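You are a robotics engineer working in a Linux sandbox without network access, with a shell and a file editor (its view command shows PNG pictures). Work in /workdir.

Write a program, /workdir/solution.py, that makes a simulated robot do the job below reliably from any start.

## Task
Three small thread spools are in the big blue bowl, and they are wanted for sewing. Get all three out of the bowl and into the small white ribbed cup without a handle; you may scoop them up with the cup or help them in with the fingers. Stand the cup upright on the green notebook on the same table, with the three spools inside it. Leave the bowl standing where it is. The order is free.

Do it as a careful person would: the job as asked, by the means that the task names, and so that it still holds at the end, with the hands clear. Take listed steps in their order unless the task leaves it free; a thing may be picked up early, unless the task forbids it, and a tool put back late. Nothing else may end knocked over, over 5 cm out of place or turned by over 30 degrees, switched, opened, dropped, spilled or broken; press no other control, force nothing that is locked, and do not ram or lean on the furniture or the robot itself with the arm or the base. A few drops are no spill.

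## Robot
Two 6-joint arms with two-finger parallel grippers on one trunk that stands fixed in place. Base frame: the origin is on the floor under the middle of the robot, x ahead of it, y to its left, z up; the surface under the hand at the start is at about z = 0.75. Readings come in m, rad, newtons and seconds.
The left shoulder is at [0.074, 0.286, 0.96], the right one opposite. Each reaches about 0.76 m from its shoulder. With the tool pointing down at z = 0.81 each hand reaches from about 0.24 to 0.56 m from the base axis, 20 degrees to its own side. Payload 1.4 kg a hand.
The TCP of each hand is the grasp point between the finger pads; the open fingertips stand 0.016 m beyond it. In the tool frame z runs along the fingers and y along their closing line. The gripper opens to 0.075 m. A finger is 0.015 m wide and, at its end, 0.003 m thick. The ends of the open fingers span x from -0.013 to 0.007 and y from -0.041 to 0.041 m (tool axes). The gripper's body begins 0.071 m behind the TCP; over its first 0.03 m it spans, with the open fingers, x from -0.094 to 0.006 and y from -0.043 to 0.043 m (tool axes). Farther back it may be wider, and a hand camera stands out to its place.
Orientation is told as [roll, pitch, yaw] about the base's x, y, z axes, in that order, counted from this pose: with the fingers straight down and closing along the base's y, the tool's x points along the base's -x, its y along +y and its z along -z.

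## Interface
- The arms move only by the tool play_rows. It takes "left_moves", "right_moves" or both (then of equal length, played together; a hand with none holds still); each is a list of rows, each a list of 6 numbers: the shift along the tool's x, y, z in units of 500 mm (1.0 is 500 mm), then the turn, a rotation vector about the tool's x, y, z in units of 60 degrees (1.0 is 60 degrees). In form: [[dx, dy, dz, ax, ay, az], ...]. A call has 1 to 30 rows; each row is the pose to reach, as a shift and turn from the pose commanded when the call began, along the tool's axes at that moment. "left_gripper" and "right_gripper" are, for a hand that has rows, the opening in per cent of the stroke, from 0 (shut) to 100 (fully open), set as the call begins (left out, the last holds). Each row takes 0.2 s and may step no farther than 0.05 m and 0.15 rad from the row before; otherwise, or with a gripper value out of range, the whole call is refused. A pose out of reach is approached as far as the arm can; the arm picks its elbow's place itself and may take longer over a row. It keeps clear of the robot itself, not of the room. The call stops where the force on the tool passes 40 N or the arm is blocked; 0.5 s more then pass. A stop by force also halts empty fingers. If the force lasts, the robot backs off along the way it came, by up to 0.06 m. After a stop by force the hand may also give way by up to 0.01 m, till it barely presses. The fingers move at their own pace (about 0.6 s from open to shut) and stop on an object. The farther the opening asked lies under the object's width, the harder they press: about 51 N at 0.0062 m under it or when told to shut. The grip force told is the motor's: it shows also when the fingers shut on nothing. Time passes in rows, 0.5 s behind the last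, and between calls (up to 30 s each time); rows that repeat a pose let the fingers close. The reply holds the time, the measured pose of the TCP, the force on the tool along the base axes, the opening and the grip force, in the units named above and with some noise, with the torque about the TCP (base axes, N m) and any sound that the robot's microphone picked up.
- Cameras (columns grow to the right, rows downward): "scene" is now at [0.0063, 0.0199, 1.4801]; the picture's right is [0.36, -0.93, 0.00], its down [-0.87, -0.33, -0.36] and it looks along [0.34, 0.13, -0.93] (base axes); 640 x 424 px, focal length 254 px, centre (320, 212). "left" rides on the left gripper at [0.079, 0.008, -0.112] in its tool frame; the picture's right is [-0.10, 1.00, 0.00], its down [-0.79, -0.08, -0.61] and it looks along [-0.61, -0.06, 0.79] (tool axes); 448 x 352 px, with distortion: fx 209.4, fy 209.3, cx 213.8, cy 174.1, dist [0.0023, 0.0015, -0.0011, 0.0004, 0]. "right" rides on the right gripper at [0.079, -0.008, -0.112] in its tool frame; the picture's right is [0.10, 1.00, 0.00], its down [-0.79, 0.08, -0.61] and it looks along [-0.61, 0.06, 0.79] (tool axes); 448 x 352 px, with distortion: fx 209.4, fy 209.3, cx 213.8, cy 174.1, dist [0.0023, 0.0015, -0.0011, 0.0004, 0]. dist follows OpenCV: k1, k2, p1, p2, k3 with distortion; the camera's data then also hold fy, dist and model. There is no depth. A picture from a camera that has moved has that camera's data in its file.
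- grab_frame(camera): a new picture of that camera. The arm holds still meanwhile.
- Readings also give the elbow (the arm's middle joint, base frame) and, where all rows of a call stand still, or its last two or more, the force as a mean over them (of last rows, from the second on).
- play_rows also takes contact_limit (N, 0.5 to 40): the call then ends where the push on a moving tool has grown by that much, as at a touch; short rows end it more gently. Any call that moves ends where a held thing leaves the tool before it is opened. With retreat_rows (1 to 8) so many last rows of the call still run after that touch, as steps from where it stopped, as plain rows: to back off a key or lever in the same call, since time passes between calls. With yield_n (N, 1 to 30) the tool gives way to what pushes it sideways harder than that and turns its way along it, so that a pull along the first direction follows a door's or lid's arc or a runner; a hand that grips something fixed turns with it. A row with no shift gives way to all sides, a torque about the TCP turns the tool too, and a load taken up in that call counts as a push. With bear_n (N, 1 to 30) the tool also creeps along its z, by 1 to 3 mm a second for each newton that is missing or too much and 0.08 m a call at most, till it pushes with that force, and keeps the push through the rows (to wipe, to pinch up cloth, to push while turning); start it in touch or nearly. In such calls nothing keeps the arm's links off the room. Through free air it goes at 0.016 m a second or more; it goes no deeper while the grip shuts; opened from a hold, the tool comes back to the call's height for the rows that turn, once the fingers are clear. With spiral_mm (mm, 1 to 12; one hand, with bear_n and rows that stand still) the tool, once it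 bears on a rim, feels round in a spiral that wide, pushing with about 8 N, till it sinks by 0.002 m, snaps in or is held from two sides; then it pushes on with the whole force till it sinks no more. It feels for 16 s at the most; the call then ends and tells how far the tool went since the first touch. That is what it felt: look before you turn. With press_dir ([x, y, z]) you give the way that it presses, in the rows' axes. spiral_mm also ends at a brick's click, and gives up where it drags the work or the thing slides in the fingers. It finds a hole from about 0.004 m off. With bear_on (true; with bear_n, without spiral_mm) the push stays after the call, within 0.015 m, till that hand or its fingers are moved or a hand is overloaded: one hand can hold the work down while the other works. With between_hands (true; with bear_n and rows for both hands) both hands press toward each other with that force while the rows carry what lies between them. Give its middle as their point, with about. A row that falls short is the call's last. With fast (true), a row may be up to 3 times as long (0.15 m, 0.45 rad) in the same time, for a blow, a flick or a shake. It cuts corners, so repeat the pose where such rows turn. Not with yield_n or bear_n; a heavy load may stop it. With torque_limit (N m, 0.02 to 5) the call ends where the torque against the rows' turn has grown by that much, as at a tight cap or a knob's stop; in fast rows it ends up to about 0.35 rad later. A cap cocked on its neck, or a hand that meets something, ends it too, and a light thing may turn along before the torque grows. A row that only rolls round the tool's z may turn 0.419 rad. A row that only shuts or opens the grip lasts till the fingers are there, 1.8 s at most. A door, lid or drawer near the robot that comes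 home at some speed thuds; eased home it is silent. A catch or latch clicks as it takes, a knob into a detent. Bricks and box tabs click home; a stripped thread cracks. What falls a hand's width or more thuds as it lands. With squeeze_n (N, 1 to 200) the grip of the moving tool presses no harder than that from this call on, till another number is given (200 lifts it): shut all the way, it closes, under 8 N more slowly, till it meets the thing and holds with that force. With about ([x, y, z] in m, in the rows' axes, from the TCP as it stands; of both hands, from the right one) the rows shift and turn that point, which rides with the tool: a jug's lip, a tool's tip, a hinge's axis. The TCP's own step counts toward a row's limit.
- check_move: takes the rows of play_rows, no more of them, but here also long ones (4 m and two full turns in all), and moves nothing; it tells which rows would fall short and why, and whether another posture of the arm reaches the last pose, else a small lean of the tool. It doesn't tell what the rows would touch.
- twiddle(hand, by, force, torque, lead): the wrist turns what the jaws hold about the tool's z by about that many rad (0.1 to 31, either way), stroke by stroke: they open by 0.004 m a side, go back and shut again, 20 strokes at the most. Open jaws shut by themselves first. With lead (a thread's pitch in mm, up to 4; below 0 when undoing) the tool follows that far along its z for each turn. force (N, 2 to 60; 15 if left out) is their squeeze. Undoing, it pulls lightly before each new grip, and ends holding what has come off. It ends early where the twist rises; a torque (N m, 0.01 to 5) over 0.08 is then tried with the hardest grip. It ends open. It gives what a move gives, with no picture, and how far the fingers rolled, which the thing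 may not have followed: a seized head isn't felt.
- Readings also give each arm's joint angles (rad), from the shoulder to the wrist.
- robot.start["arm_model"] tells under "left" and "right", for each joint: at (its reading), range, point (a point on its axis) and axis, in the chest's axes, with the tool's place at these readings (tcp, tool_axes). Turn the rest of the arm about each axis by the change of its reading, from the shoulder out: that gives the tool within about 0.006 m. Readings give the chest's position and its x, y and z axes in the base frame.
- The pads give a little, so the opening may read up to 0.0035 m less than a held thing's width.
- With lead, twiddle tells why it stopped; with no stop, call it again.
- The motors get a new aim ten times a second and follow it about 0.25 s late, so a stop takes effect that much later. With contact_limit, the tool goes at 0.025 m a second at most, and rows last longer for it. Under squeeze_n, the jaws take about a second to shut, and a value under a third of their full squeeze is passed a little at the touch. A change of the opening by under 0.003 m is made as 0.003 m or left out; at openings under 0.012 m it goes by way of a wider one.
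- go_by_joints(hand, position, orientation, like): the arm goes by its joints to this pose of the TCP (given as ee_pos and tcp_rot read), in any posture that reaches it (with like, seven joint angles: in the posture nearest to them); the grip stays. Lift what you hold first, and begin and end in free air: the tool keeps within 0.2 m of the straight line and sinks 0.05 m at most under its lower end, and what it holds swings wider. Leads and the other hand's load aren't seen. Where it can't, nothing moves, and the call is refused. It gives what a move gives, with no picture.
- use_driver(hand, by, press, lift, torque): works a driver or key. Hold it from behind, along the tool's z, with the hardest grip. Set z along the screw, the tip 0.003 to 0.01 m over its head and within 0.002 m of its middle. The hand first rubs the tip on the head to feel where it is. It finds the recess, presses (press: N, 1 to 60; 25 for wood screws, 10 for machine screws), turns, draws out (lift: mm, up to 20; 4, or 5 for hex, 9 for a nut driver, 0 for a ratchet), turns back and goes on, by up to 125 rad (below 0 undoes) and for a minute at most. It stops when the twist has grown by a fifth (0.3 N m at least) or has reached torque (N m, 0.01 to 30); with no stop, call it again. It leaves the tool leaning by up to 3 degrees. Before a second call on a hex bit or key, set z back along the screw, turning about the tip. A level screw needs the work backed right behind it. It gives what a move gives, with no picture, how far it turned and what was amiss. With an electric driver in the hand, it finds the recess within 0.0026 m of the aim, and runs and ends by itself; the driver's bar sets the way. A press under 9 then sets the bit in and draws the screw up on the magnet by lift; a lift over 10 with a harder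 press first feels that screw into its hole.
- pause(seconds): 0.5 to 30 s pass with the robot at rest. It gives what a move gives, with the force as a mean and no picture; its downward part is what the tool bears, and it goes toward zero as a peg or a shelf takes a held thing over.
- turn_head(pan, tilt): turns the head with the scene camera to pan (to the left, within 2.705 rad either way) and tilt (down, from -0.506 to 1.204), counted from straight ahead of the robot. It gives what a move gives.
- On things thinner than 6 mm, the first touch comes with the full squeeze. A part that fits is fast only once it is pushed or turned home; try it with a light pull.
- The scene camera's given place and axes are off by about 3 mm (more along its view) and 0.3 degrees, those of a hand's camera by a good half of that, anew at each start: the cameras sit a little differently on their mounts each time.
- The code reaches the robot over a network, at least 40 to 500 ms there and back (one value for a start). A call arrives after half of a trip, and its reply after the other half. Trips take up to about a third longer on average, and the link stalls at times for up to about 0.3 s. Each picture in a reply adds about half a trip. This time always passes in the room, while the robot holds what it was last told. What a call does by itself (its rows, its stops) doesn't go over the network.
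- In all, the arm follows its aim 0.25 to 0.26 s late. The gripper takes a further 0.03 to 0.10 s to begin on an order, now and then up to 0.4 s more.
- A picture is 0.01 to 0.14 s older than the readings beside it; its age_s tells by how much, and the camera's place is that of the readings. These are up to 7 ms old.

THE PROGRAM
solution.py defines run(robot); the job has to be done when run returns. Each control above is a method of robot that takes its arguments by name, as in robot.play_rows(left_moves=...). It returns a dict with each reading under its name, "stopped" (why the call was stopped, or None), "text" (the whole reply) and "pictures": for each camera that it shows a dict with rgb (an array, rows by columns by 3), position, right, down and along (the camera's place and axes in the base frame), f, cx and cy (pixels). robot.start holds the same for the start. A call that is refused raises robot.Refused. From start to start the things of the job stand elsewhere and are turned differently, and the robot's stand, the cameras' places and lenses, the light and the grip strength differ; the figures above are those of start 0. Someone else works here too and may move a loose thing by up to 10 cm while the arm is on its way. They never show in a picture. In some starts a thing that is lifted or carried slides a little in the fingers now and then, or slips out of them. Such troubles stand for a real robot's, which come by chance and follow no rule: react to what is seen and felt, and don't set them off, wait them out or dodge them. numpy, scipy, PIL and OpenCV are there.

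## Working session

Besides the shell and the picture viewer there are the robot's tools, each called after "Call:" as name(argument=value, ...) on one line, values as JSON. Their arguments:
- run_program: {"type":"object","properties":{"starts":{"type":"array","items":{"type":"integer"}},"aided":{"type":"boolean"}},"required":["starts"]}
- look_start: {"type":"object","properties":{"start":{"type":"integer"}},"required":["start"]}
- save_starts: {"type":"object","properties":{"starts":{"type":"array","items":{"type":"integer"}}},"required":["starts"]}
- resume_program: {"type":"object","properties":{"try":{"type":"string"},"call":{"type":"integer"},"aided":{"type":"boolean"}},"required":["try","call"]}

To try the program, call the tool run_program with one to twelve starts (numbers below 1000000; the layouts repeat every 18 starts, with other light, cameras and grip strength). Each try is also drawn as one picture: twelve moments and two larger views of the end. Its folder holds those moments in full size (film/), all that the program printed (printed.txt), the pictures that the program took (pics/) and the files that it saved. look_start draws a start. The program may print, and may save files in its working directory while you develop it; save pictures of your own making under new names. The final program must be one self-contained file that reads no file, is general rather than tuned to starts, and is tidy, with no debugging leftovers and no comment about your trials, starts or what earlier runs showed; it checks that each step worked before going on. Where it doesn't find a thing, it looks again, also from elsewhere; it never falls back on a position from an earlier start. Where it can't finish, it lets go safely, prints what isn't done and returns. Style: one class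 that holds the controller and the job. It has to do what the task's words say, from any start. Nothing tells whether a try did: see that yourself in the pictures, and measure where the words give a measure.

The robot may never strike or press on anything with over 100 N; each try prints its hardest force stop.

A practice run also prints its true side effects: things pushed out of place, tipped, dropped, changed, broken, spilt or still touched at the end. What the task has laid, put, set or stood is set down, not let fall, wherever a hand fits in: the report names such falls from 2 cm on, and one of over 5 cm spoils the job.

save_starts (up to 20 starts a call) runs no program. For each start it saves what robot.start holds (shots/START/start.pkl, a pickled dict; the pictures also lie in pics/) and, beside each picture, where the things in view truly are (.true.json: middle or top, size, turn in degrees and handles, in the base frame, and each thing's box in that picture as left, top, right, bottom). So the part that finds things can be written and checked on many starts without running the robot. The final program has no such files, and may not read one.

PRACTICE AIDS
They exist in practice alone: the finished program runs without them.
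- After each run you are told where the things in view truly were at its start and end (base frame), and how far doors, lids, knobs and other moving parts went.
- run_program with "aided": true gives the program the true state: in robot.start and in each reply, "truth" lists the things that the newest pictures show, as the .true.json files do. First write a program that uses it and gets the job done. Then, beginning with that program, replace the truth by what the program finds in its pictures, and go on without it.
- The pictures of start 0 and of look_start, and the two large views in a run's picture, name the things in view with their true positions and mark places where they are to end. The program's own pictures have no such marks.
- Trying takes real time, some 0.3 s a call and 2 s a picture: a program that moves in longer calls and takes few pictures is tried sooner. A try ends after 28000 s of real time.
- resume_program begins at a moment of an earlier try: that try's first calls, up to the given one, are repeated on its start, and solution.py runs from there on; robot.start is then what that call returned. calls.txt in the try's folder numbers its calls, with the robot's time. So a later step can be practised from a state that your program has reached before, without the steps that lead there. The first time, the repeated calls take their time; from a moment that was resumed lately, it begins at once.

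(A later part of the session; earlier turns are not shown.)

```bash
cd /workdir && cat src/a_head.py src/b_motion.py
```

```text
"""Move three thread spools from the blue bowl into the white cup and stand the cup on the notebook.

The head camera maps the table. The empty cup is pinched by its wall and stood close to the bowl,
the spools are set into it one by one, and the filled cup is carried low over the table to the
notebook. Every fine move is measured in the hand camera against the rim of the bowl or the cup,
which also tells how far the hand truly is from where the motors read it.

Lengths are in metres and angles in radians, in the base frame unless a name says otherwise.
"""
import contextlib
import itertools

import cv2
import numpy as np
from scipy.spatial.transform import Rotation

MOST_STEPS = 22
UP = np.array([0.0, 0.0, 1.0])

# The hands. Points and directions are in the tool frame.
HANDS = ("left", "right")
TOOL_DOWN = np.diag([-1.0, 1.0, -1.0])
FRICTION = np.array([3.0, 13.0, 7.0, 4.0, 2.6, 4.3]) / 1000     # how far each joint trails its command
FINGERTIP = np.array([0.001, 0.0, 0.016])                       # between the ends of the fingers
CAMERA_POINT = np.array([0.085, 0.0, -0.12])                    # the middle of the camera's housing
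SIGHT = np.array([-0.34, 0.0, 0.94])                            # from the camera past the fingertips
# Sections of a finger, as rows of their rise over its end, their width along x and their thickness.
FINGER_SECTIONS = np.array([(0.0, 0.01, 0.003), (0.021, 0.029, 0.007), (0.039, 0.047, 0.013),
                            (0.056, 0.068, 0.02), (0.065, 0.087, 0.025), (0.068, 0.1, 0.026)])

# The grips.
STROKE = 0.075
PINCH_OPENING = 0.018                                           # round the cup's wall
HOLD_OPENING = 0.03                                             # the room that a held spool takes
RELEASE_OPENING = 0.0355                                        # just clear of a spool's ends
SPOOL_GRIPS = ((0.041, 0.013), (0.036, 0.008))                  # opening and depth: roomy, and for tight places
PLACE_TILTS = ((-0.4, 0.75), (-0.1, 0.75), (0.3, 0.75))         # ranges to try for standing a spool down
HELD_WIDTHS = {"cup": (0.002, 0.013), "spool": (0.013, 0.033)}

# The things.
TABLE_Z = 0.75
NOTEBOOK_SIZE = np.array([0.155, 0.21])
NOTEBOOK_Z = TABLE_Z + 0.013
# The radii of rim, foot and floor; the heights of rim and floor; the wall's thickness; the distance to
# look from; and the room to leave round a spool.
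VESSELS = {
    "bowl": {"radius": 0.075, "foot": 0.061, "inner": 0.059, "height": 0.063, "floor": 0.004, "wall": 0.004,
             "look": 0.22, "spacing": 0.012},
    "cup": {"radius": 0.045, "foot": 0.042, "inner": 0.038, "height": 0.046, "floor": 0.0075, "wall": 0.007,
            "look": 0.195, "spacing": 0.003},
}
CUP, BOWL = VESSELS["cup"], VESSELS["bowl"]
CUP_LIP = 0.0047                                                # the width of the rim as it is seen
SPOOL_COUNT = 3
LYING = np.pi / 2                                               # the lean of a spool on its side
SPOOL_RADIUS = 0.014
SPOOL_HALF = 0.0215                                             # half of its length
THREAD_RADIUS = 0.0123
HOLE_RADIUS = 0.0029
# Points on a spool, as rows of place along its axis, radius and angle from its front. The edges are
# the hole, the near end, both ends of the thread, the far end and, last, the thread's two sides.
SPOOL_SIDES = 14
SPOOL_EDGES = np.hstack([np.broadcast_arrays(*part) for part in (
    (SPOOL_HALF, HOLE_RADIUS, np.arange(8) * np.pi / 4 + 0.39),
    (0.0208, SPOOL_RADIUS, np.pi + np.linspace(-1.6, 1.6, 12)),
    (0.0173, SPOOL_RADIUS, np.linspace(-1.3, 1.3, 10)),
    (-0.0146, THREAD_RADIUS, np.linspace(-1.2, 1.2, 9)),
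    (-0.021, SPOOL_RADIUS, np.linspace(-1.3, 1.3, 9)),
    (np.tile(np.linspace(-0.012, 0.01, 7), 2), THREAD_RADIUS, np.repeat([1.48, -1.48], 7)))])
SPOOL_FACE = np.hstack([np.broadcast_arrays(SPOOL_HALF, radius, np.arange(count) * 2 * np.pi / count)
                        for radius, count in ((0.001, 4), (0.0065, 8), (0.0105, 8))])

# The table map: the size of a cell, the first cell's place and the number of cells along x and y.
TABLE_CELL = 0.004
TABLE_CORNER = np.array([0.16, -0.8])
TABLE_CELLS = (200, 400)


def other_hand(hand):
    return HANDS[1 - HANDS.index(hand)]


def turn(vector):
    """The rotation matrix of a rotation vector."""
    return cv2.Rodrigues(np.asarray(vector, float))[0]


def turn_vector(matrix):
    """The rotation vector of a rotation matrix."""
    return Rotation.from_matrix(matrix).as_rotvec()


def norm(vectors):
    return np.linalg.norm(vectors, axis=-1)


def unit(vectors):
    return vectors / (norm(vectors)[..., None] + 1e-12)


def turn_between(source, goal):
    """The smallest rotation that takes one unit vector to another."""
    axis = np.cross(source, goal)
    return turn(unit(axis) * np.arctan2(norm(axis), source @ goal))


def heading(angle):
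    """Level unit vectors at these angles from the base's x."""
    return np.stack([np.cos(angle), np.sin(angle), np.zeros_like(angle, float)], -1)


def bearing(vector):
    return np.arctan2(vector[..., 1], vector[..., 0])


def wrap(angle):
    return (angle + np.pi) % (2 * np.pi) - np.pi


def at_height(point, z):
    return np.array([point[0], point[1], z])


def tool_axes(yaw, tilt):
    """Tool axes with the jaws closing level and the fingers leaning by tilt from down toward yaw."""
    return turn(yaw * UP) @ turn([0.0, -tilt, 0.0]) @ TOOL_DOWN


def subdivide(start, poses, step, angle):
    """The poses, with more between them so that none is over a step or an angle from the one before."""
    path = [start]
    for position, axes in poses:
        last, last_axes = path[-1]
        swing = turn_vector(axes @ last_axes.T)
        count = int(max(1, np.ceil(norm(position - last) / step), np.ceil(norm(swing) / angle)))
        path += [(last + (position - last) * k / count, turn(swing * k / count) @ last_axes)
                 for k in range(1, count + 1)]
    return path[1:]


def ring(radius, count):
    """Points and tangents of a level circle about the origin."""
    spokes = heading(np.arange(count) * 2 * np.pi / count)
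    return radius * spokes, np.cross(UP, spokes)


def lattice(centre, span, step, rises=(0.0,)):
    """Points in a disc about centre, repeated at each of the rises."""
    ticks = np.arange(-round(span / step), round(span / step) + 1) * step
    offsets = np.stack(np.meshgrid(ticks, ticks, rises), -1).reshape(-1, 3)
    return centre + offsets[norm(offsets[:, :2]) <= span + 1e-9]


def tilted(centres, angles=(0.0,)):
    """Rows of each centre followed by each pair of the angles."""
    pairs = np.array(list(itertools.product(angles, angles)))
    return np.hstack([np.repeat(centres, len(pairs), axis=0), np.tile(pairs, (len(centres), 1))])


def peaks(points, scores, apart, count):
    """Indices of the best scoring points that keep a distance from each other."""
    scores, found = np.array(scores, float), []
    while len(found) < count and np.isfinite(scores).any():
        found.append(int(np.argmax(scores)))
        scores[norm(points - points[found[-1]]) < apart] = -np.inf
    return found


def blur(image, sigma):
    return cv2.GaussianBlur(np.ascontiguousarray(image), (0, 0), sigma)


def opened(mask, size):
    """A mask without its parts that are thinner than size."""
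    return cv2.morphologyEx(mask.astype(np.uint8), cv2.MORPH_OPEN, np.ones((size, size), np.uint8))


def hull_mask(pixels, shape):
    """A mask of the convex hull of pixels."""
    return cv2.fillConvexPoly(np.zeros(shape, np.uint8), cv2.convexHull(np.round(pixels).astype(np.int32)), 1)


def project(view, points):
    """Pixel coordinates of points."""
    local = (np.asarray(points) - view["origin"]) @ view["axes"]
    return local[..., :2] / np.maximum(local[..., 2:], 1e-3) * view["focal"] + view["centre"]


def project_edges(view, points, tangents):
    """Pixels of edge points and their normals, which point out of a circle seen from above."""
    pixels = project(view, points)
    along = project(view, points + 1e-4 * tangents) - pixels
    return pixels, unit(np.stack([-along[..., 1], along[..., 0]], -1))


def sample(image, pixels):
    """Interpolated values of a float image, NaN outside it."""
    flat = np.clip(pixels, -9, 9999).reshape(-1, 2).astype(np.float32)
    padded = np.vstack([flat, np.zeros((-len(flat) % 1024, 2), np.float32)]).reshape(-1, 1024, 2)
    values = cv2.remap(image, padded, None, cv2.INTER_LINEAR, borderValue=(np.nan,) * 4)
    return values.reshape((-1,) + image.shape[2:])[:len(flat)].reshape(pixels.shape[:-1] + image.shape[2:])


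def fit_outline(view, image, outline, guess, spread, windows=(6, 4, 2.5, 2.5), faint=2.0):
    """Fit the parameters of outline(parameters) -> (points, tangents) to the edges of an image.

    In a grey image an edge has to get darker along its normal; in a colour image any change counts.
    The parameters are held to the guess within spread. Returns them, and for each point of the
    outline whether it lies on an edge.
    """
    guess, spread = np.array(guess, float), np.array(spread, float)
    fitted = guess.copy()
    for window in windows:
        pixels, normals = project_edges(view, *outline(fitted))
        steps = np.arange(-window, window + 0.01, 0.25)
        probes = pixels[:, None] + steps[:, None] * normals[:, None]
        half = 0.75 * normals[:, None]
        drop = np.nan_to_num(sample(image, probes - half) - sample(image, probes + half)) / 1.5
        if image.ndim == 3:
            drop = norm(drop) / np.sqrt(3)
        rows = np.arange(len(pixels))
        best = np.argmax(drop * (1 - 0.5 * (steps / window) ** 2), axis=1)
        for _ in range(3):
            near = np.clip(best[:, None] + [-1, 0, 1], 0, len(steps) - 1)
            best = near[rows, np.argmax(drop[rows[:, None], near], axis=1)]
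        strength, edges = drop[rows, best], probes[rows, best]
        found = (strength > faint) & (best > 0) & (best < len(steps) - 1)

        def misses(parameters):
            return np.sum((project(view, outline(parameters)[0]) - edges) * normals, axis=1)

        for _ in range(3):
            miss = misses(fitted)
            slope = np.column_stack([misses(fitted + d) - miss for d in 1e-5 * np.eye(len(guess))]) / 1e-5
            weight = found * np.clip(strength / (4 * faint), 0, 1) / (1 + (4 * miss / window) ** 2) ** 2
            stiffness = slope.T @ (weight[:, None] * slope) + np.diag(spread ** -2)
            pull = slope.T @ (weight * miss) + (fitted - guess) / spread ** 2
            fitted = fitted - np.linalg.solve(stiffness, pull)
    return fitted, found & (np.abs(misses(fitted)) < 1.0)


class SpoolJob:
    """The controller of both arms, what they have seen of the table, and the job's steps.

    A pose is a pair of the TCP's position and the tool's axes. A spool is a pair of its centre and
    its axis. A vessel is known by the centre of its rim.
    """

    def __init__(self, robot):
        self.robot = robot
        self.readings = dict(robot.start)
        self.chains = {hand: self.read_chain(hand) for hand in HANDS}
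        self.aim = dict(zip(HANDS, map(self.read_pose, HANDS)))  # the commanded poses
        self.friction = {hand: FRICTION for hand in HANDS}      # how far the joints trail their command
        self.sag = {hand: np.zeros(6) for hand in HANDS}        # how far the joints rest from their command
        self.shift = {hand: np.zeros(3) for hand in HANDS}      # true less read position
        self.lean = {hand: np.zeros(3) for hand in HANDS}       # true less read turn, with the arm straight ahead
        self.cameras = {}                                       # each hand camera's place in the tool frame
        self.mounts = {hand: [] for hand in HANDS}              # measured errors of the camera's place
        self.parked = {hand: False for hand in HANDS}
        self.rims = {"bowl": None, "cup": None}
        self.notebook = None                                    # centre and angle of the short side
        self.table = None                                       # the maps made from the head camera's view
        self.first_table = None
        self.hand = "right"                                     # the hand at work; the other is parked
        self.shut = False                                       # whether its jaws were told to shut
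        self.load = None                                        # the kind of thing that it holds
        self.held = None                                        # its centre and axis in the tool frame
        self.contents = {"bowl": [], "cup": []}                 # the spools seen, from the rim's centre
        self.stowed = 0                                         # spools that were let go in the cup
        self.tried = []                                         # poses that were gone for
        self.setbacks = 0

    # ------------------------------------------------------------------ the arms' geometry

    def read_chain(self, hand):
        model = self.readings["arm_model"][hand]
        chest = np.array(self.readings["chest position"])
        real = [i for i, (low, high) in enumerate(model["range"]) if high > low]
        chain = {key: np.array(model[key], float)[real] for key in ("at", "range", "point", "axis")}
        chain["real"] = real
        chain["point"] += chest
        chain["tcp"] = chest + model["tcp"]
        chain["tool"] = Rotation.from_matrix(np.transpose(model["tool_axes"])).as_matrix()
        return chain

    def forward(self, hand, joints):
        """The pose at these joint angles, and its Jacobian."""
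        chain = self.chains[hand]
        axes, origin, hinges, points = np.eye(3), np.zeros(3), [], []
        for axis, point, angle in zip(chain["axis"], chain["point"], joints - chain["at"]):
            hinges.append(axes @ axis)
            points.append(axes @ point + origin)
            axes = axes @ turn(axis * angle)
            origin = points[-1] - axes @ point
        position = axes @ chain["tcp"] + origin
        jacobian = np.hstack([np.cross(hinges, position - np.array(points)), hinges]).T
        return position, axes @ chain["tool"], jacobian

    def solve(self, hand, pose, joints, margin=0.02):
        """The joint angles near these that come closest to a pose, and whether they reach it.

        The elbow is kept bent, since the readings of a stretched arm are far off. At a limit the
        tool's axes give way before its position does.
        """
        low, high = (self.chains[hand]["range"] + [margin, -margin]).T
        low[2] = 0.65 + 2 * margin
        scale = np.array([1.0, 1.0, 1.0, 0.05, 0.05, 0.05])
        for _ in range(15):
            position, axes, jacobian = self.forward(hand, joints)
            error = scale * np.r_[pose[0] - position, cv2.Rodrigues(pose[1] @ axes.T)[0].ravel()]
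            if norm(error) < 1e-5:
                break
            jacobian = scale[:, None] * jacobian
            for _ in range(2):
                step = jacobian.T @ np.linalg.solve(jacobian @ jacobian.T + 1e-5 * np.eye(6), error)
                jacobian = jacobian * np.where(step > 0, joints < high, joints > low)
            joints = np.clip(joints + step / max(1.0, np.abs(step).max() / 0.5), low, high)
        return joints, norm(error) < 2e-4

    def reaches(self, hand, position, axes):
        """Whether the arm gets to a true pose with its elbow well bent and its joints off their ends."""
        joints = np.array([self.azimuth(hand, position) * self.chains[hand]["axis"][0, 2], 0.7, 1.6, 0.6, np.pi / 2, 0])
        return self.solve(hand, self.as_read(hand, position, axes), joints, 0.12)[1]

    def shoulder(self, hand):
        return self.chains[hand]["point"][0]

    def azimuth(self, hand, point):
        return bearing(point - self.shoulder(hand))

    def distance(self, hand, point):
        return norm((point - self.shoulder(hand))[..., :2])

    def easy_tilt(self, hand, point, least=0.2):
        """How far the fingers lean outward to work at a point without stretching the arm."""
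        return float(np.clip((self.distance(hand, point) - 0.425) / 0.255, least, 0.85))

    # ------------------------------------------------------------------ moving

    def read_pose(self, hand):
        axes = Rotation.from_euler("xyz", self.readings[f"{hand}_tcp_rot"]).as_matrix() @ TOOL_DOWN
        return np.array(self.readings[f"{hand}_ee_pos"]), axes

    def pose(self, hand):
        """The best estimate of the tool's true pose."""
        position, axes = self.read_pose(hand)
        return position + self.shift[hand], self.lean_at(hand, position) @ axes

    def as_read(self, hand, position, axes):
        """What the motors read when the tool is at a true pose."""
        return position - self.shift[hand], self.lean_at(hand, position).T @ axes

    def lean_at(self, hand, position):
        """The turn from the tool's read axes to its true ones, which goes round with the arm."""
        return turn(turn(self.azimuth(hand, position) * UP) @ self.lean[hand])

    def width(self, hand):
        return self.readings[f"{hand}_gripper_width"]

    def holds(self, hand):
        return self.load is not None and self.width(hand) > HELD_WIDTHS[self.load][0]

    def joints(self, hand):
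        """The joint angles that go with the read pose."""
        measured = np.array(self.readings[f"{hand}_joint angles"])[self.chains[hand]["real"]]
        return self.solve(hand, self.read_pose(hand), measured)[0]

    def play(self, hand, aims, opening=None):
        """Command the hand through these poses, and raise a setback if it is stopped or loses its load."""
        aims = subdivide(self.aim[hand], aims, 0.049, 0.145)
        for first in range(0, len(aims), 30):
            batch, (start, start_axes) = aims[first:first + 30], self.aim[hand]
            rows = [np.r_[(position - start) @ start_axes / 0.5,
                          turn_vector(start_axes.T @ axes) / (np.pi / 3)].tolist()
                    for position, axes in batch]
            order = {f"{hand}_moves": rows}
            if opening is not None:
                order[f"{hand}_gripper"] = float(np.clip(100 * opening / STROKE, 0, 100))
                self.shut = opening == 0
            self.readings.update(self.robot.play_rows(**order))
            self.parked[hand] = False
            self.aim[hand] = self.read_pose(hand) if self.readings["stopped"] else batch[-1]
            if self.readings["stopped"]:
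                raise RuntimeError(f"the {hand} hand was stopped ({self.readings['stopped']})")
            if self.load and not self.holds(hand):
                raise RuntimeError(f"the {self.load} has left the fingers")

    def move(self, hand, poses, step=0.03, opening=None):
        """Go through these true poses in rows of a step's length.

        Each joint is told to go as much farther as its friction and its sag hold it back. That
        lead is bounded, which also bounds the push on whatever the hand meets.
        """
        joints, aims = self.joints(hand), []
        for position, axes in subdivide(self.pose(hand), poses, step, 4 * max(step, 0.015)):
            before, joints = joints, self.solve(hand, self.as_read(hand, position, axes), joints)[0]
            way = np.clip((joints - before) / 0.004, -1, 1)
            aims.append(self.forward(hand, joints + way * self.friction[hand] + self.sag[hand])[:2])
        self.play(hand, aims, opening)
        short = np.clip(joints - self.joints(hand), -0.006, 0.006)
        self.sag[hand] = np.clip(self.sag[hand] + 0.2 * short, -0.015, 0.015)
        self.friction[hand] = np.clip(self.friction[hand] + 0.15 * way * short, 0.7 * FRICTION, 1.5 * FRICTION)

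    def settle(self, hand, position, axes, within=0.001, tries=3):
        """Go slowly to a pose close by and work off the error. Returns what is left of the way."""
        for _ in range(tries):
            self.move(hand, [(position, axes)], 0.012)
            error = position - self.pose(hand)[0]
            if norm(error[:2]) < within and abs(error[2]) < 1.5 * within:
                break
        return error

    def lower(self, hand, position, axes, step=0.014):
        """Go down to a pose in short steps, but stop on whatever is met. Returns the height that is left."""
        top = self.pose(hand)[0][2]
        for z in np.linspace(top, position[2], 2 + int(abs(top - position[2]) / step))[1:]:
            if self.settle(hand, at_height(position, z), axes, 0.0015, 2)[2] < -0.007:
                break
        return self.pose(hand)[0][2] - position[2]

    def set_down(self, hand, position, axes):
        """Go down to a pose, or as much farther as it takes to feel the held thing stand, and let go."""
        self.lower(hand, position - 0.04 * UP, axes, 0.005)
        self.let_go(hand)

    def set_jaws(self, hand, opening):
        self.move(hand, [self.pose(hand)] * 3, opening=opening)

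    def grip(self, hand, kind, thing):
        """Shut the jaws on a thing, given by its centre and axis."""
        self.set_jaws(hand, 0.0)
        if not HELD_WIDTHS[kind][0] < self.width(hand) < HELD_WIDTHS[kind][1]:
            raise RuntimeError(f"the fingers did not get hold of the {kind}")
        position, axes = self.pose(hand)
        self.load, self.held = kind, ((thing[0] - position) @ axes, thing[1] @ axes)

    def let_go(self, hand):
        """Open shut jaws just enough, and rise straight up out of whatever the fingers are in."""
        least, self.load = RELEASE_OPENING if self.load == "spool" else PINCH_OPENING, None
        if self.shut:
            self.set_jaws(hand, max(least, self.width(hand) + 0.008))
        position, axes = self.pose(hand)
        if position[2] < TABLE_Z + 0.1:
            self.move(hand, [(position + 0.055 * UP, axes)], 0.014)

    def travel(self, hand, position, axes, opening=None):
        """Take the empty hand to a pose over the top of what stands on the table."""
        self.park(other_hand(hand))
        self.hand = hand
        self.move(hand, self.arch(hand, position, axes) + [(position, axes)], 0.04, opening)

    def arch(self, hand, position, axes):
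        """Poses that lead up, round the shoulder and down again to a pose."""
        start, start_axes = self.pose(hand)
        far = norm((position - start)[:2]) > 0.2
        height = TABLE_Z + (0.2 if far else 0.105)
        ends = [self.drawn_in(hand, at_height(end, max(end[2], height)), end_axes)
                for end, end_axes in ((start, start_axes), (position, axes))]
        if start[2] >= height - 0.01:
            ends[0] = start
        yaws = [self.azimuth(hand, end) + wrap(bearing(a[:, 1]) - np.pi / 2 - self.azimuth(hand, end))
                for end, a in zip(ends, (start_axes, axes))]
        first, last = (turn(-yaw * UP) @ a for yaw, a in zip(yaws, (start_axes, axes)))
        poses = [(at_height(start, max(start[2], TABLE_Z + 0.095)), start_axes)]
        for part in np.linspace(0, 1, 4 if far else 3):
            upright = turn(part * turn_vector(last @ first.T)) @ first
            between = turn((yaws[0] + part * (yaws[1] - yaws[0])) * UP) @ upright
            poses.append((self.drawn_in(hand, ends[0] + part * (ends[1] - ends[0]), between), between))
        poses.append((position, axes))
        return [pose for pose, before in zip(poses, [(start, start_axes)] + poses)
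                if norm(pose[0] - before[0]) > 0.004 or not np.allclose(pose[1], before[1], atol=0.02)] or poses[-1:]

    def drawn_in(self, hand, position, axes):
        """The position, drawn toward the shoulder as far as is needed to reach it."""
        inward = -heading(self.azimuth(hand, position))
        for back in np.arange(0, 0.16, 0.015):
            if self.reaches(hand, position + back * inward, axes):
                return position + back * inward
        return position

    def park(self, hand):
        """Swing the empty hand out of the head camera's view and of the other arm's way."""
        if not self.parked[hand]:
            yaw = np.sign(self.shoulder(hand)[1]) * 0.95
            position = at_height(self.shoulder(hand) + 0.27 * heading(yaw), TABLE_Z + 0.24)
            self.move(hand, self.arch(hand, position, tool_axes(yaw, 0.0)), 0.045)
            self.parked[hand] = True
```

```bash
cd /workdir && cat -n src/c_vision.py
```

```text
     1	    # ------------------------------------------------------------------ cameras
     2	
     3	    def make_view(self, picture):
     4	        """A pinhole view from a picture, placed where its camera is read to be."""
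     5	        focal = np.array([picture["f"], picture.get("fy", picture["f"])], float)
     6	        centre = np.array([picture["cx"], picture["cy"]], float)
     7	        rgb = np.ascontiguousarray(picture["rgb"])
     8	        if picture.get("dist") is not None:
     9	            matrix = np.array([[focal[0], 0, centre[0]], [0, focal[1], centre[1]], [0, 0, 1]])
    10	            maps = cv2.initUndistortRectifyMap(matrix, np.array(picture["dist"], float), None, matrix,
    11	                                               rgb.shape[1::-1], cv2.CV_32FC1)
    12	            rgb = cv2.remap(rgb, *maps, cv2.INTER_CUBIC, borderMode=cv2.BORDER_REPLICATE)
    13	        axes = np.column_stack([picture["right"], picture["down"], picture["along"]])
    14	        return {"origin": np.array(picture["position"], float), "axes": Rotation.from_matrix(axes).as_matrix(),
    15	                "focal": focal, "centre": centre, "rgb": blur(rgb.astype(np.float32), 0.7)}
    16	
    17	    def head_view(self):
    18	        return self.make_view(self.robot.grab_frame(camera="scene")["pictures"]["scene"])
    19	
    20	    def hand_view(self, hand, picture=None):
    21	        """A view of the hand's camera, placed by the best estimate of the tool's pose."""
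    22	        view = self.make_view(picture or self.robot.grab_frame(camera=hand)["pictures"][hand])
    23	        if hand not in self.cameras:
    24	            position, axes = self.read_pose(hand)
    25	            self.cameras[hand] = {"origin": (view["origin"] - position) @ axes, "axes": axes.T @ view["axes"]}
    26	        if self.width(hand) > 0.04:
    27	            self.measure_mount(hand, {**view, **self.cameras[hand]})
    28	        self.place_view(hand, view)
    29	        return view
    30	
    31	    def place_view(self, hand, view):
    32	        (position, axes), camera = self.pose(hand), self.cameras[hand]
    33	        error = np.median(self.mounts[hand], axis=0) if self.mounts[hand] else 0.0
    34	        view["origin"], view["axes"] = position + axes @ (camera["origin"] - error), axes @ camera["axes"]
    35	
    36	    def measure_mount(self, hand, view):
    37	        """Find the open fingertips in a view in the tool frame, to learn where the camera truly sits."""
    38	        half, rise = self.width(hand) / 2, np.linspace(0.002, 0.018, 12)
    39	        points, tangents = [], []
    40	        for side in (1, -1):
    41	            outer = np.column_stack([0.0056 + 0 * rise, side * (half + 0.0029 + 0.185 * rise), 0.016 - rise])
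    42	            inner = np.column_stack([-0.0044 - 0.87 * rise, side * (half + 0 * rise), 0.016 - rise])
    43	            points += [outer, inner, [[0.0056, side * (half + 0.0015), 0.016]] * 3]
    44	            tangents += [side * np.gradient(outer, axis=0), -side * np.gradient(inner, axis=0), [[0, 1, 0]] * 3]
    45	        points, tangents = np.vstack(points), unit(np.vstack(tangents))
    46	        error, on_edge = fit_outline(view, view["rgb"].max(axis=2), lambda x: (points + x, tangents),
    47	                                     np.zeros(3), [0.003] * 3, (8, 5, 3, 2.5))
    48	        if on_edge.mean() > 0.85:
    49	            self.mounts[hand].append(error)
    50	
    51	    # ------------------------------------------------------------------ finding the bowl and the cup
    52	
    53	    def silhouette(self, view, kind, rims, count):
    54	        """The edges of vessels: the rim, the outline and, of the cup, the rim's inner edge.
    55	
    56	        The outline is the foot wherever the wall faces the camera, and the rim elsewhere. Each of
    57	        the rims is given as its centre, followed by its small turns about the base's x and y.
    58	        """
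    59	        vessel, turns = VESSELS[kind], np.concatenate([rims[..., 3:], 0 * rims[..., :1]], axis=-1)
    60	        frames = Rotation.from_rotvec(-turns).as_matrix()
    61	        spokes, tangents = (vectors @ frames for vectors in ring(1.0, count))
    62	        rim = rims[..., None, :3] + vessel["radius"] * spokes
    63	        down = (vessel["foot"] - vessel["radius"]) * spokes - vessel["height"] * frames[..., 2:, :]
    64	        facing = np.sum((view["origin"] - rim) * np.cross(down, tangents), axis=-1) > 0
    65	        edges = [(rim, tangents), (rim + facing[..., None] * down, tangents)]
    66	        if kind == "cup":
    67	            edges.append((rim - CUP_LIP * spokes, -tangents))
    68	        return [np.concatenate(part, axis=-2) for part in zip(*edges)]
    69	
    70	    def blueness(self, view):
    71	        """An image in which both vessels stand out from the table and the notebook at any exposure."""
    72	        red, green, blue = np.moveaxis(view["rgb"], -1, 0)
    73	        return blue - 0.7 * np.maximum(red, green)
    74	
    75	    def rim_scores(self, view, kind, rims, grain):
    76	        """How well a vessel's edges would fit at each of the rims, to within a grain of pixels."""
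    77	        image = blur(self.blueness(view), grain)
    78	        slope = np.dstack([cv2.Sobel(image, -1, 1, 0, scale=0.125), cv2.Sobel(image, -1, 0, 1, scale=0.125)])
    79	        slope /= norm(slope)[..., None] + 2.6 / grain
    80	        pixels, normals = project_edges(view, *self.silhouette(view, kind, rims, 24))
    81	        fall = -np.nan_to_num(np.sum(sample(slope, pixels) * normals, axis=-1))
    82	        return np.mean(np.maximum(fall, 0) ** 3, axis=1)
    83	
    84	    def has_colour(self, view, kind, rim):
    85	        """Whether the inside of a vessel at this place is light blue for the bowl, white for the cup."""
    86	        colours = sample(view["rgb"], project(view, lattice(rim, 0.92 * VESSELS[kind]["radius"], 0.004)))
    87	        colours = colours[np.isfinite(colours[:, 0])]
    88	        if len(colours) < 30:
    89	            return False
    90	        red, green, blue = colours.T
    91	        if kind == "bowl":
    92	            return np.mean((blue > 1.06 * red) & (green > 0.98 * red) & (green > 0.65 * blue)) > 0.25
    93	        return np.mean((blue > 0.72 * red) & (blue < 1.15 * red) & (green < 1.12 * red) & (red > 110)) > 0.3
    94	
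    95	    def rim_fits(self, view, kind, rims, spread, least=0.4):
    96	        """The centres and axes of the vessels that fit near these rims, best first."""
    97	        grain = max(1.3, 0.0018 * view["focal"][0] / norm(rims[:, :3].mean(axis=0) - view["origin"]))
    98	        scores, image, fits = self.rim_scores(view, kind, rims, grain), self.blueness(view), []
    99	        for index in peaks(rims * [1, 1, 1, 0.15, 0.15], scores, 0.012, 8):
   100	            if scores[index] > 0.65 * scores.max():
   101	                x, on_edge = fit_outline(view, image, lambda x: self.silhouette(view, kind, x, 100), rims[index],
   102	                                         spread, (4 * grain, 2.5 * grain, 3, 2.5, 2.5))
   103	                fits.append((on_edge.mean() + 0.02 * (not fits), x[:3], turn([x[3], x[4], 0.0]) @ UP))
   104	        return [fit[1:] for fit in sorted(fits, key=lambda fit: -fit[0]) if fit[0] > least]
   105	
   106	    def anchor(self, hand, view, kind):
   107	        """Find a standing vessel in the hand's view, and correct the hand's pose and the view by it."""
   108	        known, position = self.rims[kind], self.pose(hand)[0]
   109	        rims = np.vstack([tilted(lattice(known, 0.036, 0.004, np.arange(-3, 4) * 0.006), (-0.07, 0.0, 0.07)),
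   110	                          tilted(lattice(known, 0.13, 0.005, (-0.01, 0.0, 0.01)))])
   111	        found = next(iter(self.rim_fits(view, kind, rims, [0.02, 0.02, 0.02, 0.05, 0.05], 0.5)), None)
   112	        if found is None or found[1][2] < np.cos(0.3):
   113	            raise RuntimeError(f"the {kind} is not seen where it was")
   114	        level = turn_between(found[1], UP)
   115	        shift = self.shift[hand] + known - position - level @ (found[0] - position)
   116	        if norm(shift) > 0.035:
   117	            raise RuntimeError(f"the {kind} has moved")
   118	        self.shift[hand] = shift
   119	        self.lean[hand] = turn_vector(level @ self.lean_at(hand, position)) @ turn(self.azimuth(hand, position) * UP)
   120	        self.place_view(hand, view)
   121	
   122	    # ------------------------------------------------------------------ mapping the table
   123	
   124	    def table_points(self, z):
   125	        cells = np.stack(np.meshgrid(*map(np.arange, TABLE_CELLS), indexing="ij"), -1)
   126	        return np.dstack([TABLE_CORNER + TABLE_CELL * cells, np.full(TABLE_CELLS, z)])
   127	
   128	    def top_view(self, view, z):
   129	        """For each cell of the table map at a height: its colour, and whether it shows the table or the notebook."""
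   130	        colours = np.nan_to_num(sample(view["rgb"], project(view, self.table_points(z))))
   131	        red, green, blue = np.moveaxis(colours, -1, 0)
   132	        wood = (red > 1.45 * blue) & (red >= 0.98 * green) | (red > 235) & (green > 235)
   133	        return colours, wood, (green > 1.1 * red) & (green > 1.1 * blue) & (green > 70)
   134	
   135	    def on_map(self, field, points):
   136	        """A table map's values at these points."""
   137	        cells = (points[..., :2] - TABLE_CORNER) / TABLE_CELL
   138	        return np.nan_to_num(sample(field, cells[..., ::-1]))
   139	
   140	    def behind(self, points):
   141	        """The places on the table that points hide from the head camera."""
   142	        eye = self.table["eye"]
   143	        return eye + (points - eye) * (eye[2] - TABLE_Z) / (eye[2] - points[..., 2:])
   144	
   145	    def map_table(self, view):
   146	        """Map how far each cell lies inside the table's edge, and which cells show things. False if it is not seen."""
   147	        colours, wood, cover = self.top_view(view, TABLE_Z)
   148	        red = colours[..., 0]
   149	        count, labels, stats, _ = cv2.connectedComponentsWithStats(opened(wood & (red > 0.75 * np.percentile(red, 85)), 5))
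   150	        if count < 2 or stats[1:, cv2.CC_STAT_AREA].max() < 5000:
   151	            return False
   152	        top = labels == 1 + np.argmax(stats[1:, cv2.CC_STAT_AREA])
   153	        inside = TABLE_CELL * cv2.distanceTransform(hull_mask(np.argwhere(top)[:, ::-1], TABLE_CELLS), cv2.DIST_L2, 5)
   154	        things = ~(wood & (red > 0.45 * np.median(red[top]))) & ~cover & (inside > 0.012)
   155	        self.table = {"eye": view["origin"], "colours": colours, "inside": inside, "things": things}
   156	        return True
   157	
   158	    def map_room(self):
   159	        """Map the cells that the vessels hide, and how far each cell is from the other things."""
   160	        vessels = np.zeros(TABLE_CELLS, bool)
   161	        for kind, rim in self.rims.items():
   162	            outline = np.vstack([rim + ring(VESSELS[kind]["radius"] + 0.006, 24)[0] - drop * UP
   163	                                 for drop in (0, VESSELS[kind]["height"])])
   164	            vessels |= hull_mask((self.behind(outline)[:, 1::-1] - TABLE_CORNER[::-1]) / TABLE_CELL, TABLE_CELLS) > 0
   165	        things = self.table["things"] & ~vessels & (self.notebook_margin(self.table_points(TABLE_Z)) < -0.02)
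   166	        self.table.update(vessels=vessels, free=TABLE_CELL * cv2.distanceTransform(1 - opened(things, 3), cv2.DIST_L2, 5))
   167	        self.first_table = self.first_table or self.table
   168	
   169	    def find_notebook(self, view, known=None):
   170	        """The centre and the short side's angle of the green notebook, which may be partly hidden, or None.
   171	
   172	        A known place is kept as long as it fits the view about as well as any.
   173	        """
   174	        _, wood, cover = self.top_view(view, NOTEBOOK_Z)
   175	        votes, points = cover.astype(np.float32) - wood, self.table_points(NOTEBOOK_Z)
   176	        offsets, angles = points[:71, :71] - points[35, 35], np.arange(0, np.pi, 0.04)
   177	        masks = (np.clip(0.5 + self.notebook_margin(offsets, (0.0, angle)) / TABLE_CELL, 0, 1) for angle in angles)
   178	        shares = np.array([cv2.filter2D(votes, -1, mask / mask.sum(), borderType=cv2.BORDER_CONSTANT) for mask in masks])
   179	        if known is not None and votes[self.notebook_margin(points, known) > 0].mean() > shares.max() - 0.06:
   180	            return known
   181	        if shares.max() < 0.2:
   182	            return None
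   183	        angle = angles[np.argmax(shares.max(axis=(1, 2)))]
   184	        return points[(shares > shares.max() - 0.005).any(axis=0)].mean(axis=0), angle
   185	
   186	    def notebook_margin(self, points, notebook=None):
   187	        """How far points lie inside the notebook's edge; negative outside."""
   188	        centre, angle = notebook or self.notebook
   189	        beyond = np.abs((points - centre) @ turn(angle * UP))[..., :2] - NOTEBOOK_SIZE / 2
   190	        return -norm(np.maximum(beyond, 0)) - np.minimum(beyond.max(axis=-1), 0)
   191	
   192	    def ground(self, points):
   193	        """The height of the table or the notebook under points."""
   194	        return np.where(self.notebook_margin(points) > 0, NOTEBOOK_Z, TABLE_Z)
   195	
   196	    def find_vessel(self, view, kind):
   197	        """The rim's centre of a vessel anywhere on the near part of the table, or None."""
   198	        centres = self.table_points(TABLE_Z)[self.table["inside"] > 0.015]
   199	        centres = centres[(centres[:, 0] < 0.78) & (np.abs(centres[:, 1]) < 0.62)]
   200	        centres[:, 2] = self.ground(centres) + VESSELS[kind]["height"]
   201	        if kind == "cup":
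   202	            centres = centres[norm((centres - self.rims["bowl"])[:, :2]) > 0.1]
   203	        fits = self.rim_fits(view, kind, tilted(centres), [0.01, 0.01, 1e-4, 1e-4, 1e-4])
   204	        return next((rim for rim, _ in fits if self.has_colour(view, kind, rim)), None)
   205	
   206	    def survey(self):
   207	        """Clear the view and map the table, the notebook, the bowl and the cup."""
   208	        for hand in HANDS:
   209	            self.park(hand)
   210	        for pan, tilt in ((0.0, 1.05), (-0.35, 1.15), (0.35, 1.15), (0.0, 0.85)):
   211	            if norm(np.subtract(self.readings["head pan, tilt"], (pan, tilt))) > 0.02:
   212	                self.readings.update(self.robot.turn_head(pan=pan, tilt=tilt))
   213	            view = self.head_view()
   214	            notebook = self.find_notebook(view) if self.map_table(view) else None
   215	            if notebook is None:
   216	                continue
   217	            self.notebook = notebook
   218	            for kind in ("bowl", "cup"):
   219	                rim = self.find_vessel(view, kind)
   220	                if rim is None:
   221	                    break
   222	                self.rims[kind] = rim
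   223	            else:
   224	                return self.map_room()
   225	        raise RuntimeError("the notebook, the bowl and the cup were not all found")
   226	
   227	    # ------------------------------------------------------------------ finding spools
   228	
   229	    def spool_points(self, view, centres, axes, along, radius, angle):
   230	        """Points on spools, given along the axis toward the camera and round it from the front.
   231	
   232	        Returns them with their tangents round the axis, and the axes turned toward the camera.
   233	        """
   234	        sight = view["origin"] - centres
   235	        axes = axes * np.where(np.sum(axes * sight, axis=-1) < 0, -1, 1)[..., None]
   236	        side = unit(np.cross(axes, sight))
   237	        frames = np.stack([np.cross(side, axes), side, axes], -2)
   238	        spokes = heading(angle)
   239	        points = centres[..., None, :] + (radius[:, None] * spokes + along[:, None] * UP) @ frames
   240	        return points, np.cross(UP, spokes) @ frames, axes
   241	
   242	    def spool_outline(self, view, centres, axes):
   243	        """The edges of spools: the near end, the hole in it, the thread and the far end."""
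   244	        points, tangents, axes = self.spool_points(view, centres, axes, *SPOOL_EDGES)
   245	        tangents[..., -SPOOL_SIDES:, :] = axes[..., None, :]
   246	        return points, tangents
   247	
   248	    def edge_field(self, view):
   249	        """For each pixel: the doubled direction of a sharp edge there, the brightness, and 1 while it is unclaimed."""
   250	        detail = view["rgb"] - blur(view["rgb"], 3.0)
   251	        across, down = (cv2.Sobel(detail, -1, *order, scale=0.125) for order in ((1, 0), (0, 1)))
   252	        xx, xy, yy = (blur(np.mean(product, axis=2), 0.6) for product in (across ** 2, across * down, down ** 2))
   253	        total = xx + yy + 8.0
   254	        return np.dstack([(xx - yy) / total, 2 * xy / total, view["rgb"].mean(axis=2), np.ones_like(total)])
   255	
   256	    def spool_scores(self, view, field, centres, axes, kind=None):
   257	        """How well the edges, and a dark hole in the near end, bear out a spool at each pose."""
   258	        points, tangents = self.spool_outline(view, centres, axes)
   259	        pixels, normals = project_edges(view, points, tangents)
   260	        values = np.nan_to_num(sample(field, pixels))
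   261	        agreement = (values[..., 0] * (normals[..., 0] ** 2 - normals[..., 1] ** 2)
   262	                     + values[..., 1] * 2 * normals[..., 0] * normals[..., 1])
   263	        facing = np.abs(np.sum(unit(view["origin"] - centres) * axes, axis=-1))
   264	        along, radius, angle = SPOOL_EDGES
   265	        aside = (SPOOL_HALF - along) * (np.sqrt(1 - facing ** 2) / (facing + 1e-6))[..., None]
   266	        shown = (along > 0.017) | (np.hypot(radius * np.cos(angle) + aside, radius * np.sin(angle)) > 0.016)
   267	        shown &= values[..., 3] > 0.5
   268	        shown[..., :8] &= facing[..., None] > 0.25
   269	        if kind is not None:
   270	            rim, sight = self.rims[kind], view["origin"] - points
   271	            crossing = points + sight * np.maximum((rim[2] - points[..., 2:]) / sight[..., 2:], 0)
   272	            shown &= (norm((crossing - rim)[..., :2]) < VESSELS[kind]["radius"] - 0.005) | (points[..., 2] > rim[2])
   273	        edges = np.sum(agreement * shown, axis=-1) / np.sqrt(len(along) * np.maximum(shown.sum(axis=-1), 25))
   274	        face = np.nan_to_num(sample(field, project(view, self.spool_points(view, centres, axes, *SPOOL_FACE)[0])))
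   275	        flange = np.sort(face[..., 4:, 2], axis=-1)
   276	        hole = face[..., 0, 3] * (flange[..., 2] - face[..., :4, 2].mean(axis=-1)) / (flange[..., -2] + 20)
   277	        return edges + np.clip(2 * hole, -0.03, 0.2) * np.clip(4 * facing - 1.5, 0, 1)
   278	
   279	    def fit_spool(self, view, spool, spread, swing):
   280	        """Refine a spool's pose, within a spread of its centre and a swing of its axis."""
   281	        centre, axis = spool
   282	
   283	        def outline(x):
   284	            return self.spool_outline(view, x[:3], turn(x[3:]) @ axis)
   285	
   286	        x = fit_outline(view, view["rgb"], outline, np.r_[centre, 0, 0, 0], np.r_[spread, swing], (3, 2, 2), 2.5)[0]
   287	        return x[:3], turn(x[3:]) @ axis
   288	
   289	    def spool_height(self, axis):
   290	        """How high the centre of a spool with this axis is over what it rests on."""
   291	        return SPOOL_HALF * np.abs(axis[..., 2]) + SPOOL_RADIUS * norm(axis[..., :2])
   292	
   293	    def resting_poses(self, floor, span, leans):
   294	        """Centres and axes of spools that rest within a span of a point on a floor, leaning by these angles."""
   295	        centres, axes = [], []
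   296	        for lean in leans:
   297	            headings = np.arange(0, np.pi * (1 if lean == LYING else 2), 0.22 / max(np.sin(lean), 0.03))
   298	            for axis in np.sin(lean) * heading(headings) + np.cos(lean) * UP:
   299	                centres.append(lattice(floor + self.spool_height(axis) * UP, span, 0.002 if lean else 0.001))
   300	                axes.append(np.tile(axis, (len(centres[-1]), 1)))
   301	        return np.vstack(centres), np.vstack(axes)
   302	
   303	    def best_spools(self, view, centres, axes, count, kind=None, least=0.5):
   304	        """Up to count spools, apart from each other, that the view shows at some of these poses."""
   305	        field, spools = self.edge_field(view), []
   306	        while len(spools) < count and len(centres):
   307	            scores = np.concatenate([self.spool_scores(view, field, centres[i:i + 3000], axes[i:i + 3000], kind)
   308	                                     for i in range(0, len(centres), 3000)])
   309	            scores -= 0.25 * (np.abs(axes[:, 2] - 0.5) < 0.49)
   310	            best = np.argmax(scores)
   311	            upright = axes[best, 2] == 1
   312	            spool = self.fit_spool(view, (centres[best], axes[best]), [0.002, 0.002, 1e-4 if upright else 0.001],
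   313	                                   [1e-4 if upright else 0.1] * 3)
   314	            if max(self.spool_scores(view, field, *spool, kind), scores[best]) < least:
   315	                break
   316	            spools.append(spool)
   317	            claimed = hull_mask(project(view, self.spool_outline(view, *spool)[0]), field.shape[:2])
   318	            field[cv2.dilate(claimed, np.ones((3, 3), np.uint8)) > 0, 3] = 0
   319	            cores = centres[:, None] + np.array([-0.012, 0, 0.012])[:, None] * axes[:, None]
   320	            left = (self.spool_gap(cores, spool).min(axis=1) > 0.007) & (scores > 0.05)
   321	            centres, axes = centres[left], axes[left]
   322	        return spools
   323	
   324	    def spools_in(self, view, kind):
   325	        """The spools in a vessel."""
   326	        vessel = VESSELS[kind]
   327	        floor = self.rims[kind] + (vessel["floor"] - vessel["height"]) * UP
   328	        leans = (0, LYING) if kind == "bowl" else (0, 0.35, 0.7, 1.05, LYING)
   329	        centres, axes = self.resting_poses(floor, vessel["inner"] - 0.008, leans)
   330	        inside = norm((centres - SPOOL_HALF * axes - floor)[:, :2]) < vessel["inner"] - 0.006
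   331	        return self.best_spools(view, centres[inside], axes[inside], SPOOL_COUNT, kind)
   332	
   333	    def spool_near(self, view, place):
   334	        """A spool in the open near a place, or None."""
   335	        floors = [at_height(place, self.ground(place) + error) for error in (-0.008, 0.0, 0.008)]
   336	        centres, axes = map(np.vstack, zip(*(self.resting_poses(floor, 0.045, (0, LYING)) for floor in floors)))
   337	        outside = np.all([norm((centres - rim)[:, :2]) > VESSELS[kind]["foot"] for kind, rim in self.rims.items()], axis=0)
   338	        found = self.best_spools(view, centres[outside], axes[outside], 1)
   339	        return found[0] if found else None
   340	
   341	    def spool_again(self, view, spool, kind):
   342	        """A resting spool found anew close to where it was; more widely if no vessel has fixed the view."""
   343	        centres = lattice(spool[0], 0.008, 0.001) if kind else lattice(spool[0], 0.025, 0.0015, np.arange(-3, 4) * 0.003)
   344	        found = self.best_spools(view, centres, np.tile(spool[1], (len(centres), 1)), 1, kind, 0.35)
   345	        if not found:
   346	            raise RuntimeError("the spool is not seen where it was")
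   347	        return found[0]
   348	
   349	    def held_spool(self, hand, view):
   350	        """The spool between the fingers in the tool frame, allowing that it has slid down or swung."""
   351	        (position, axes), held = self.pose(hand), self.held
   352	        pivot = position + axes @ self.over_finger(0.4, 0.012)
   353	        slides, swings = (grid.ravel() for grid in np.meshgrid(np.arange(-4, 21) * 0.001, np.arange(-12, 13) * 0.05))
   354	        turns = Rotation.from_rotvec(swings[:, None] * axes[:, 1])
   355	        centres = pivot + turns.apply(position + axes @ held[0] - pivot) - slides[:, None] * UP
   356	        lines = turns.apply(axes @ held[1])
   357	        scores = self.spool_scores(view, self.edge_field(view), centres, lines) - 8 * np.abs(slides) - 0.4 * np.abs(swings)
   358	        best = np.argmax(scores)
   359	        if scores[best] < 0.3 or (abs(slides[best]) < 0.0025 and abs(swings[best]) < 0.06):
   360	            return held
   361	        return (centres[best] - position) @ axes, lines[best] @ axes
   362	
```

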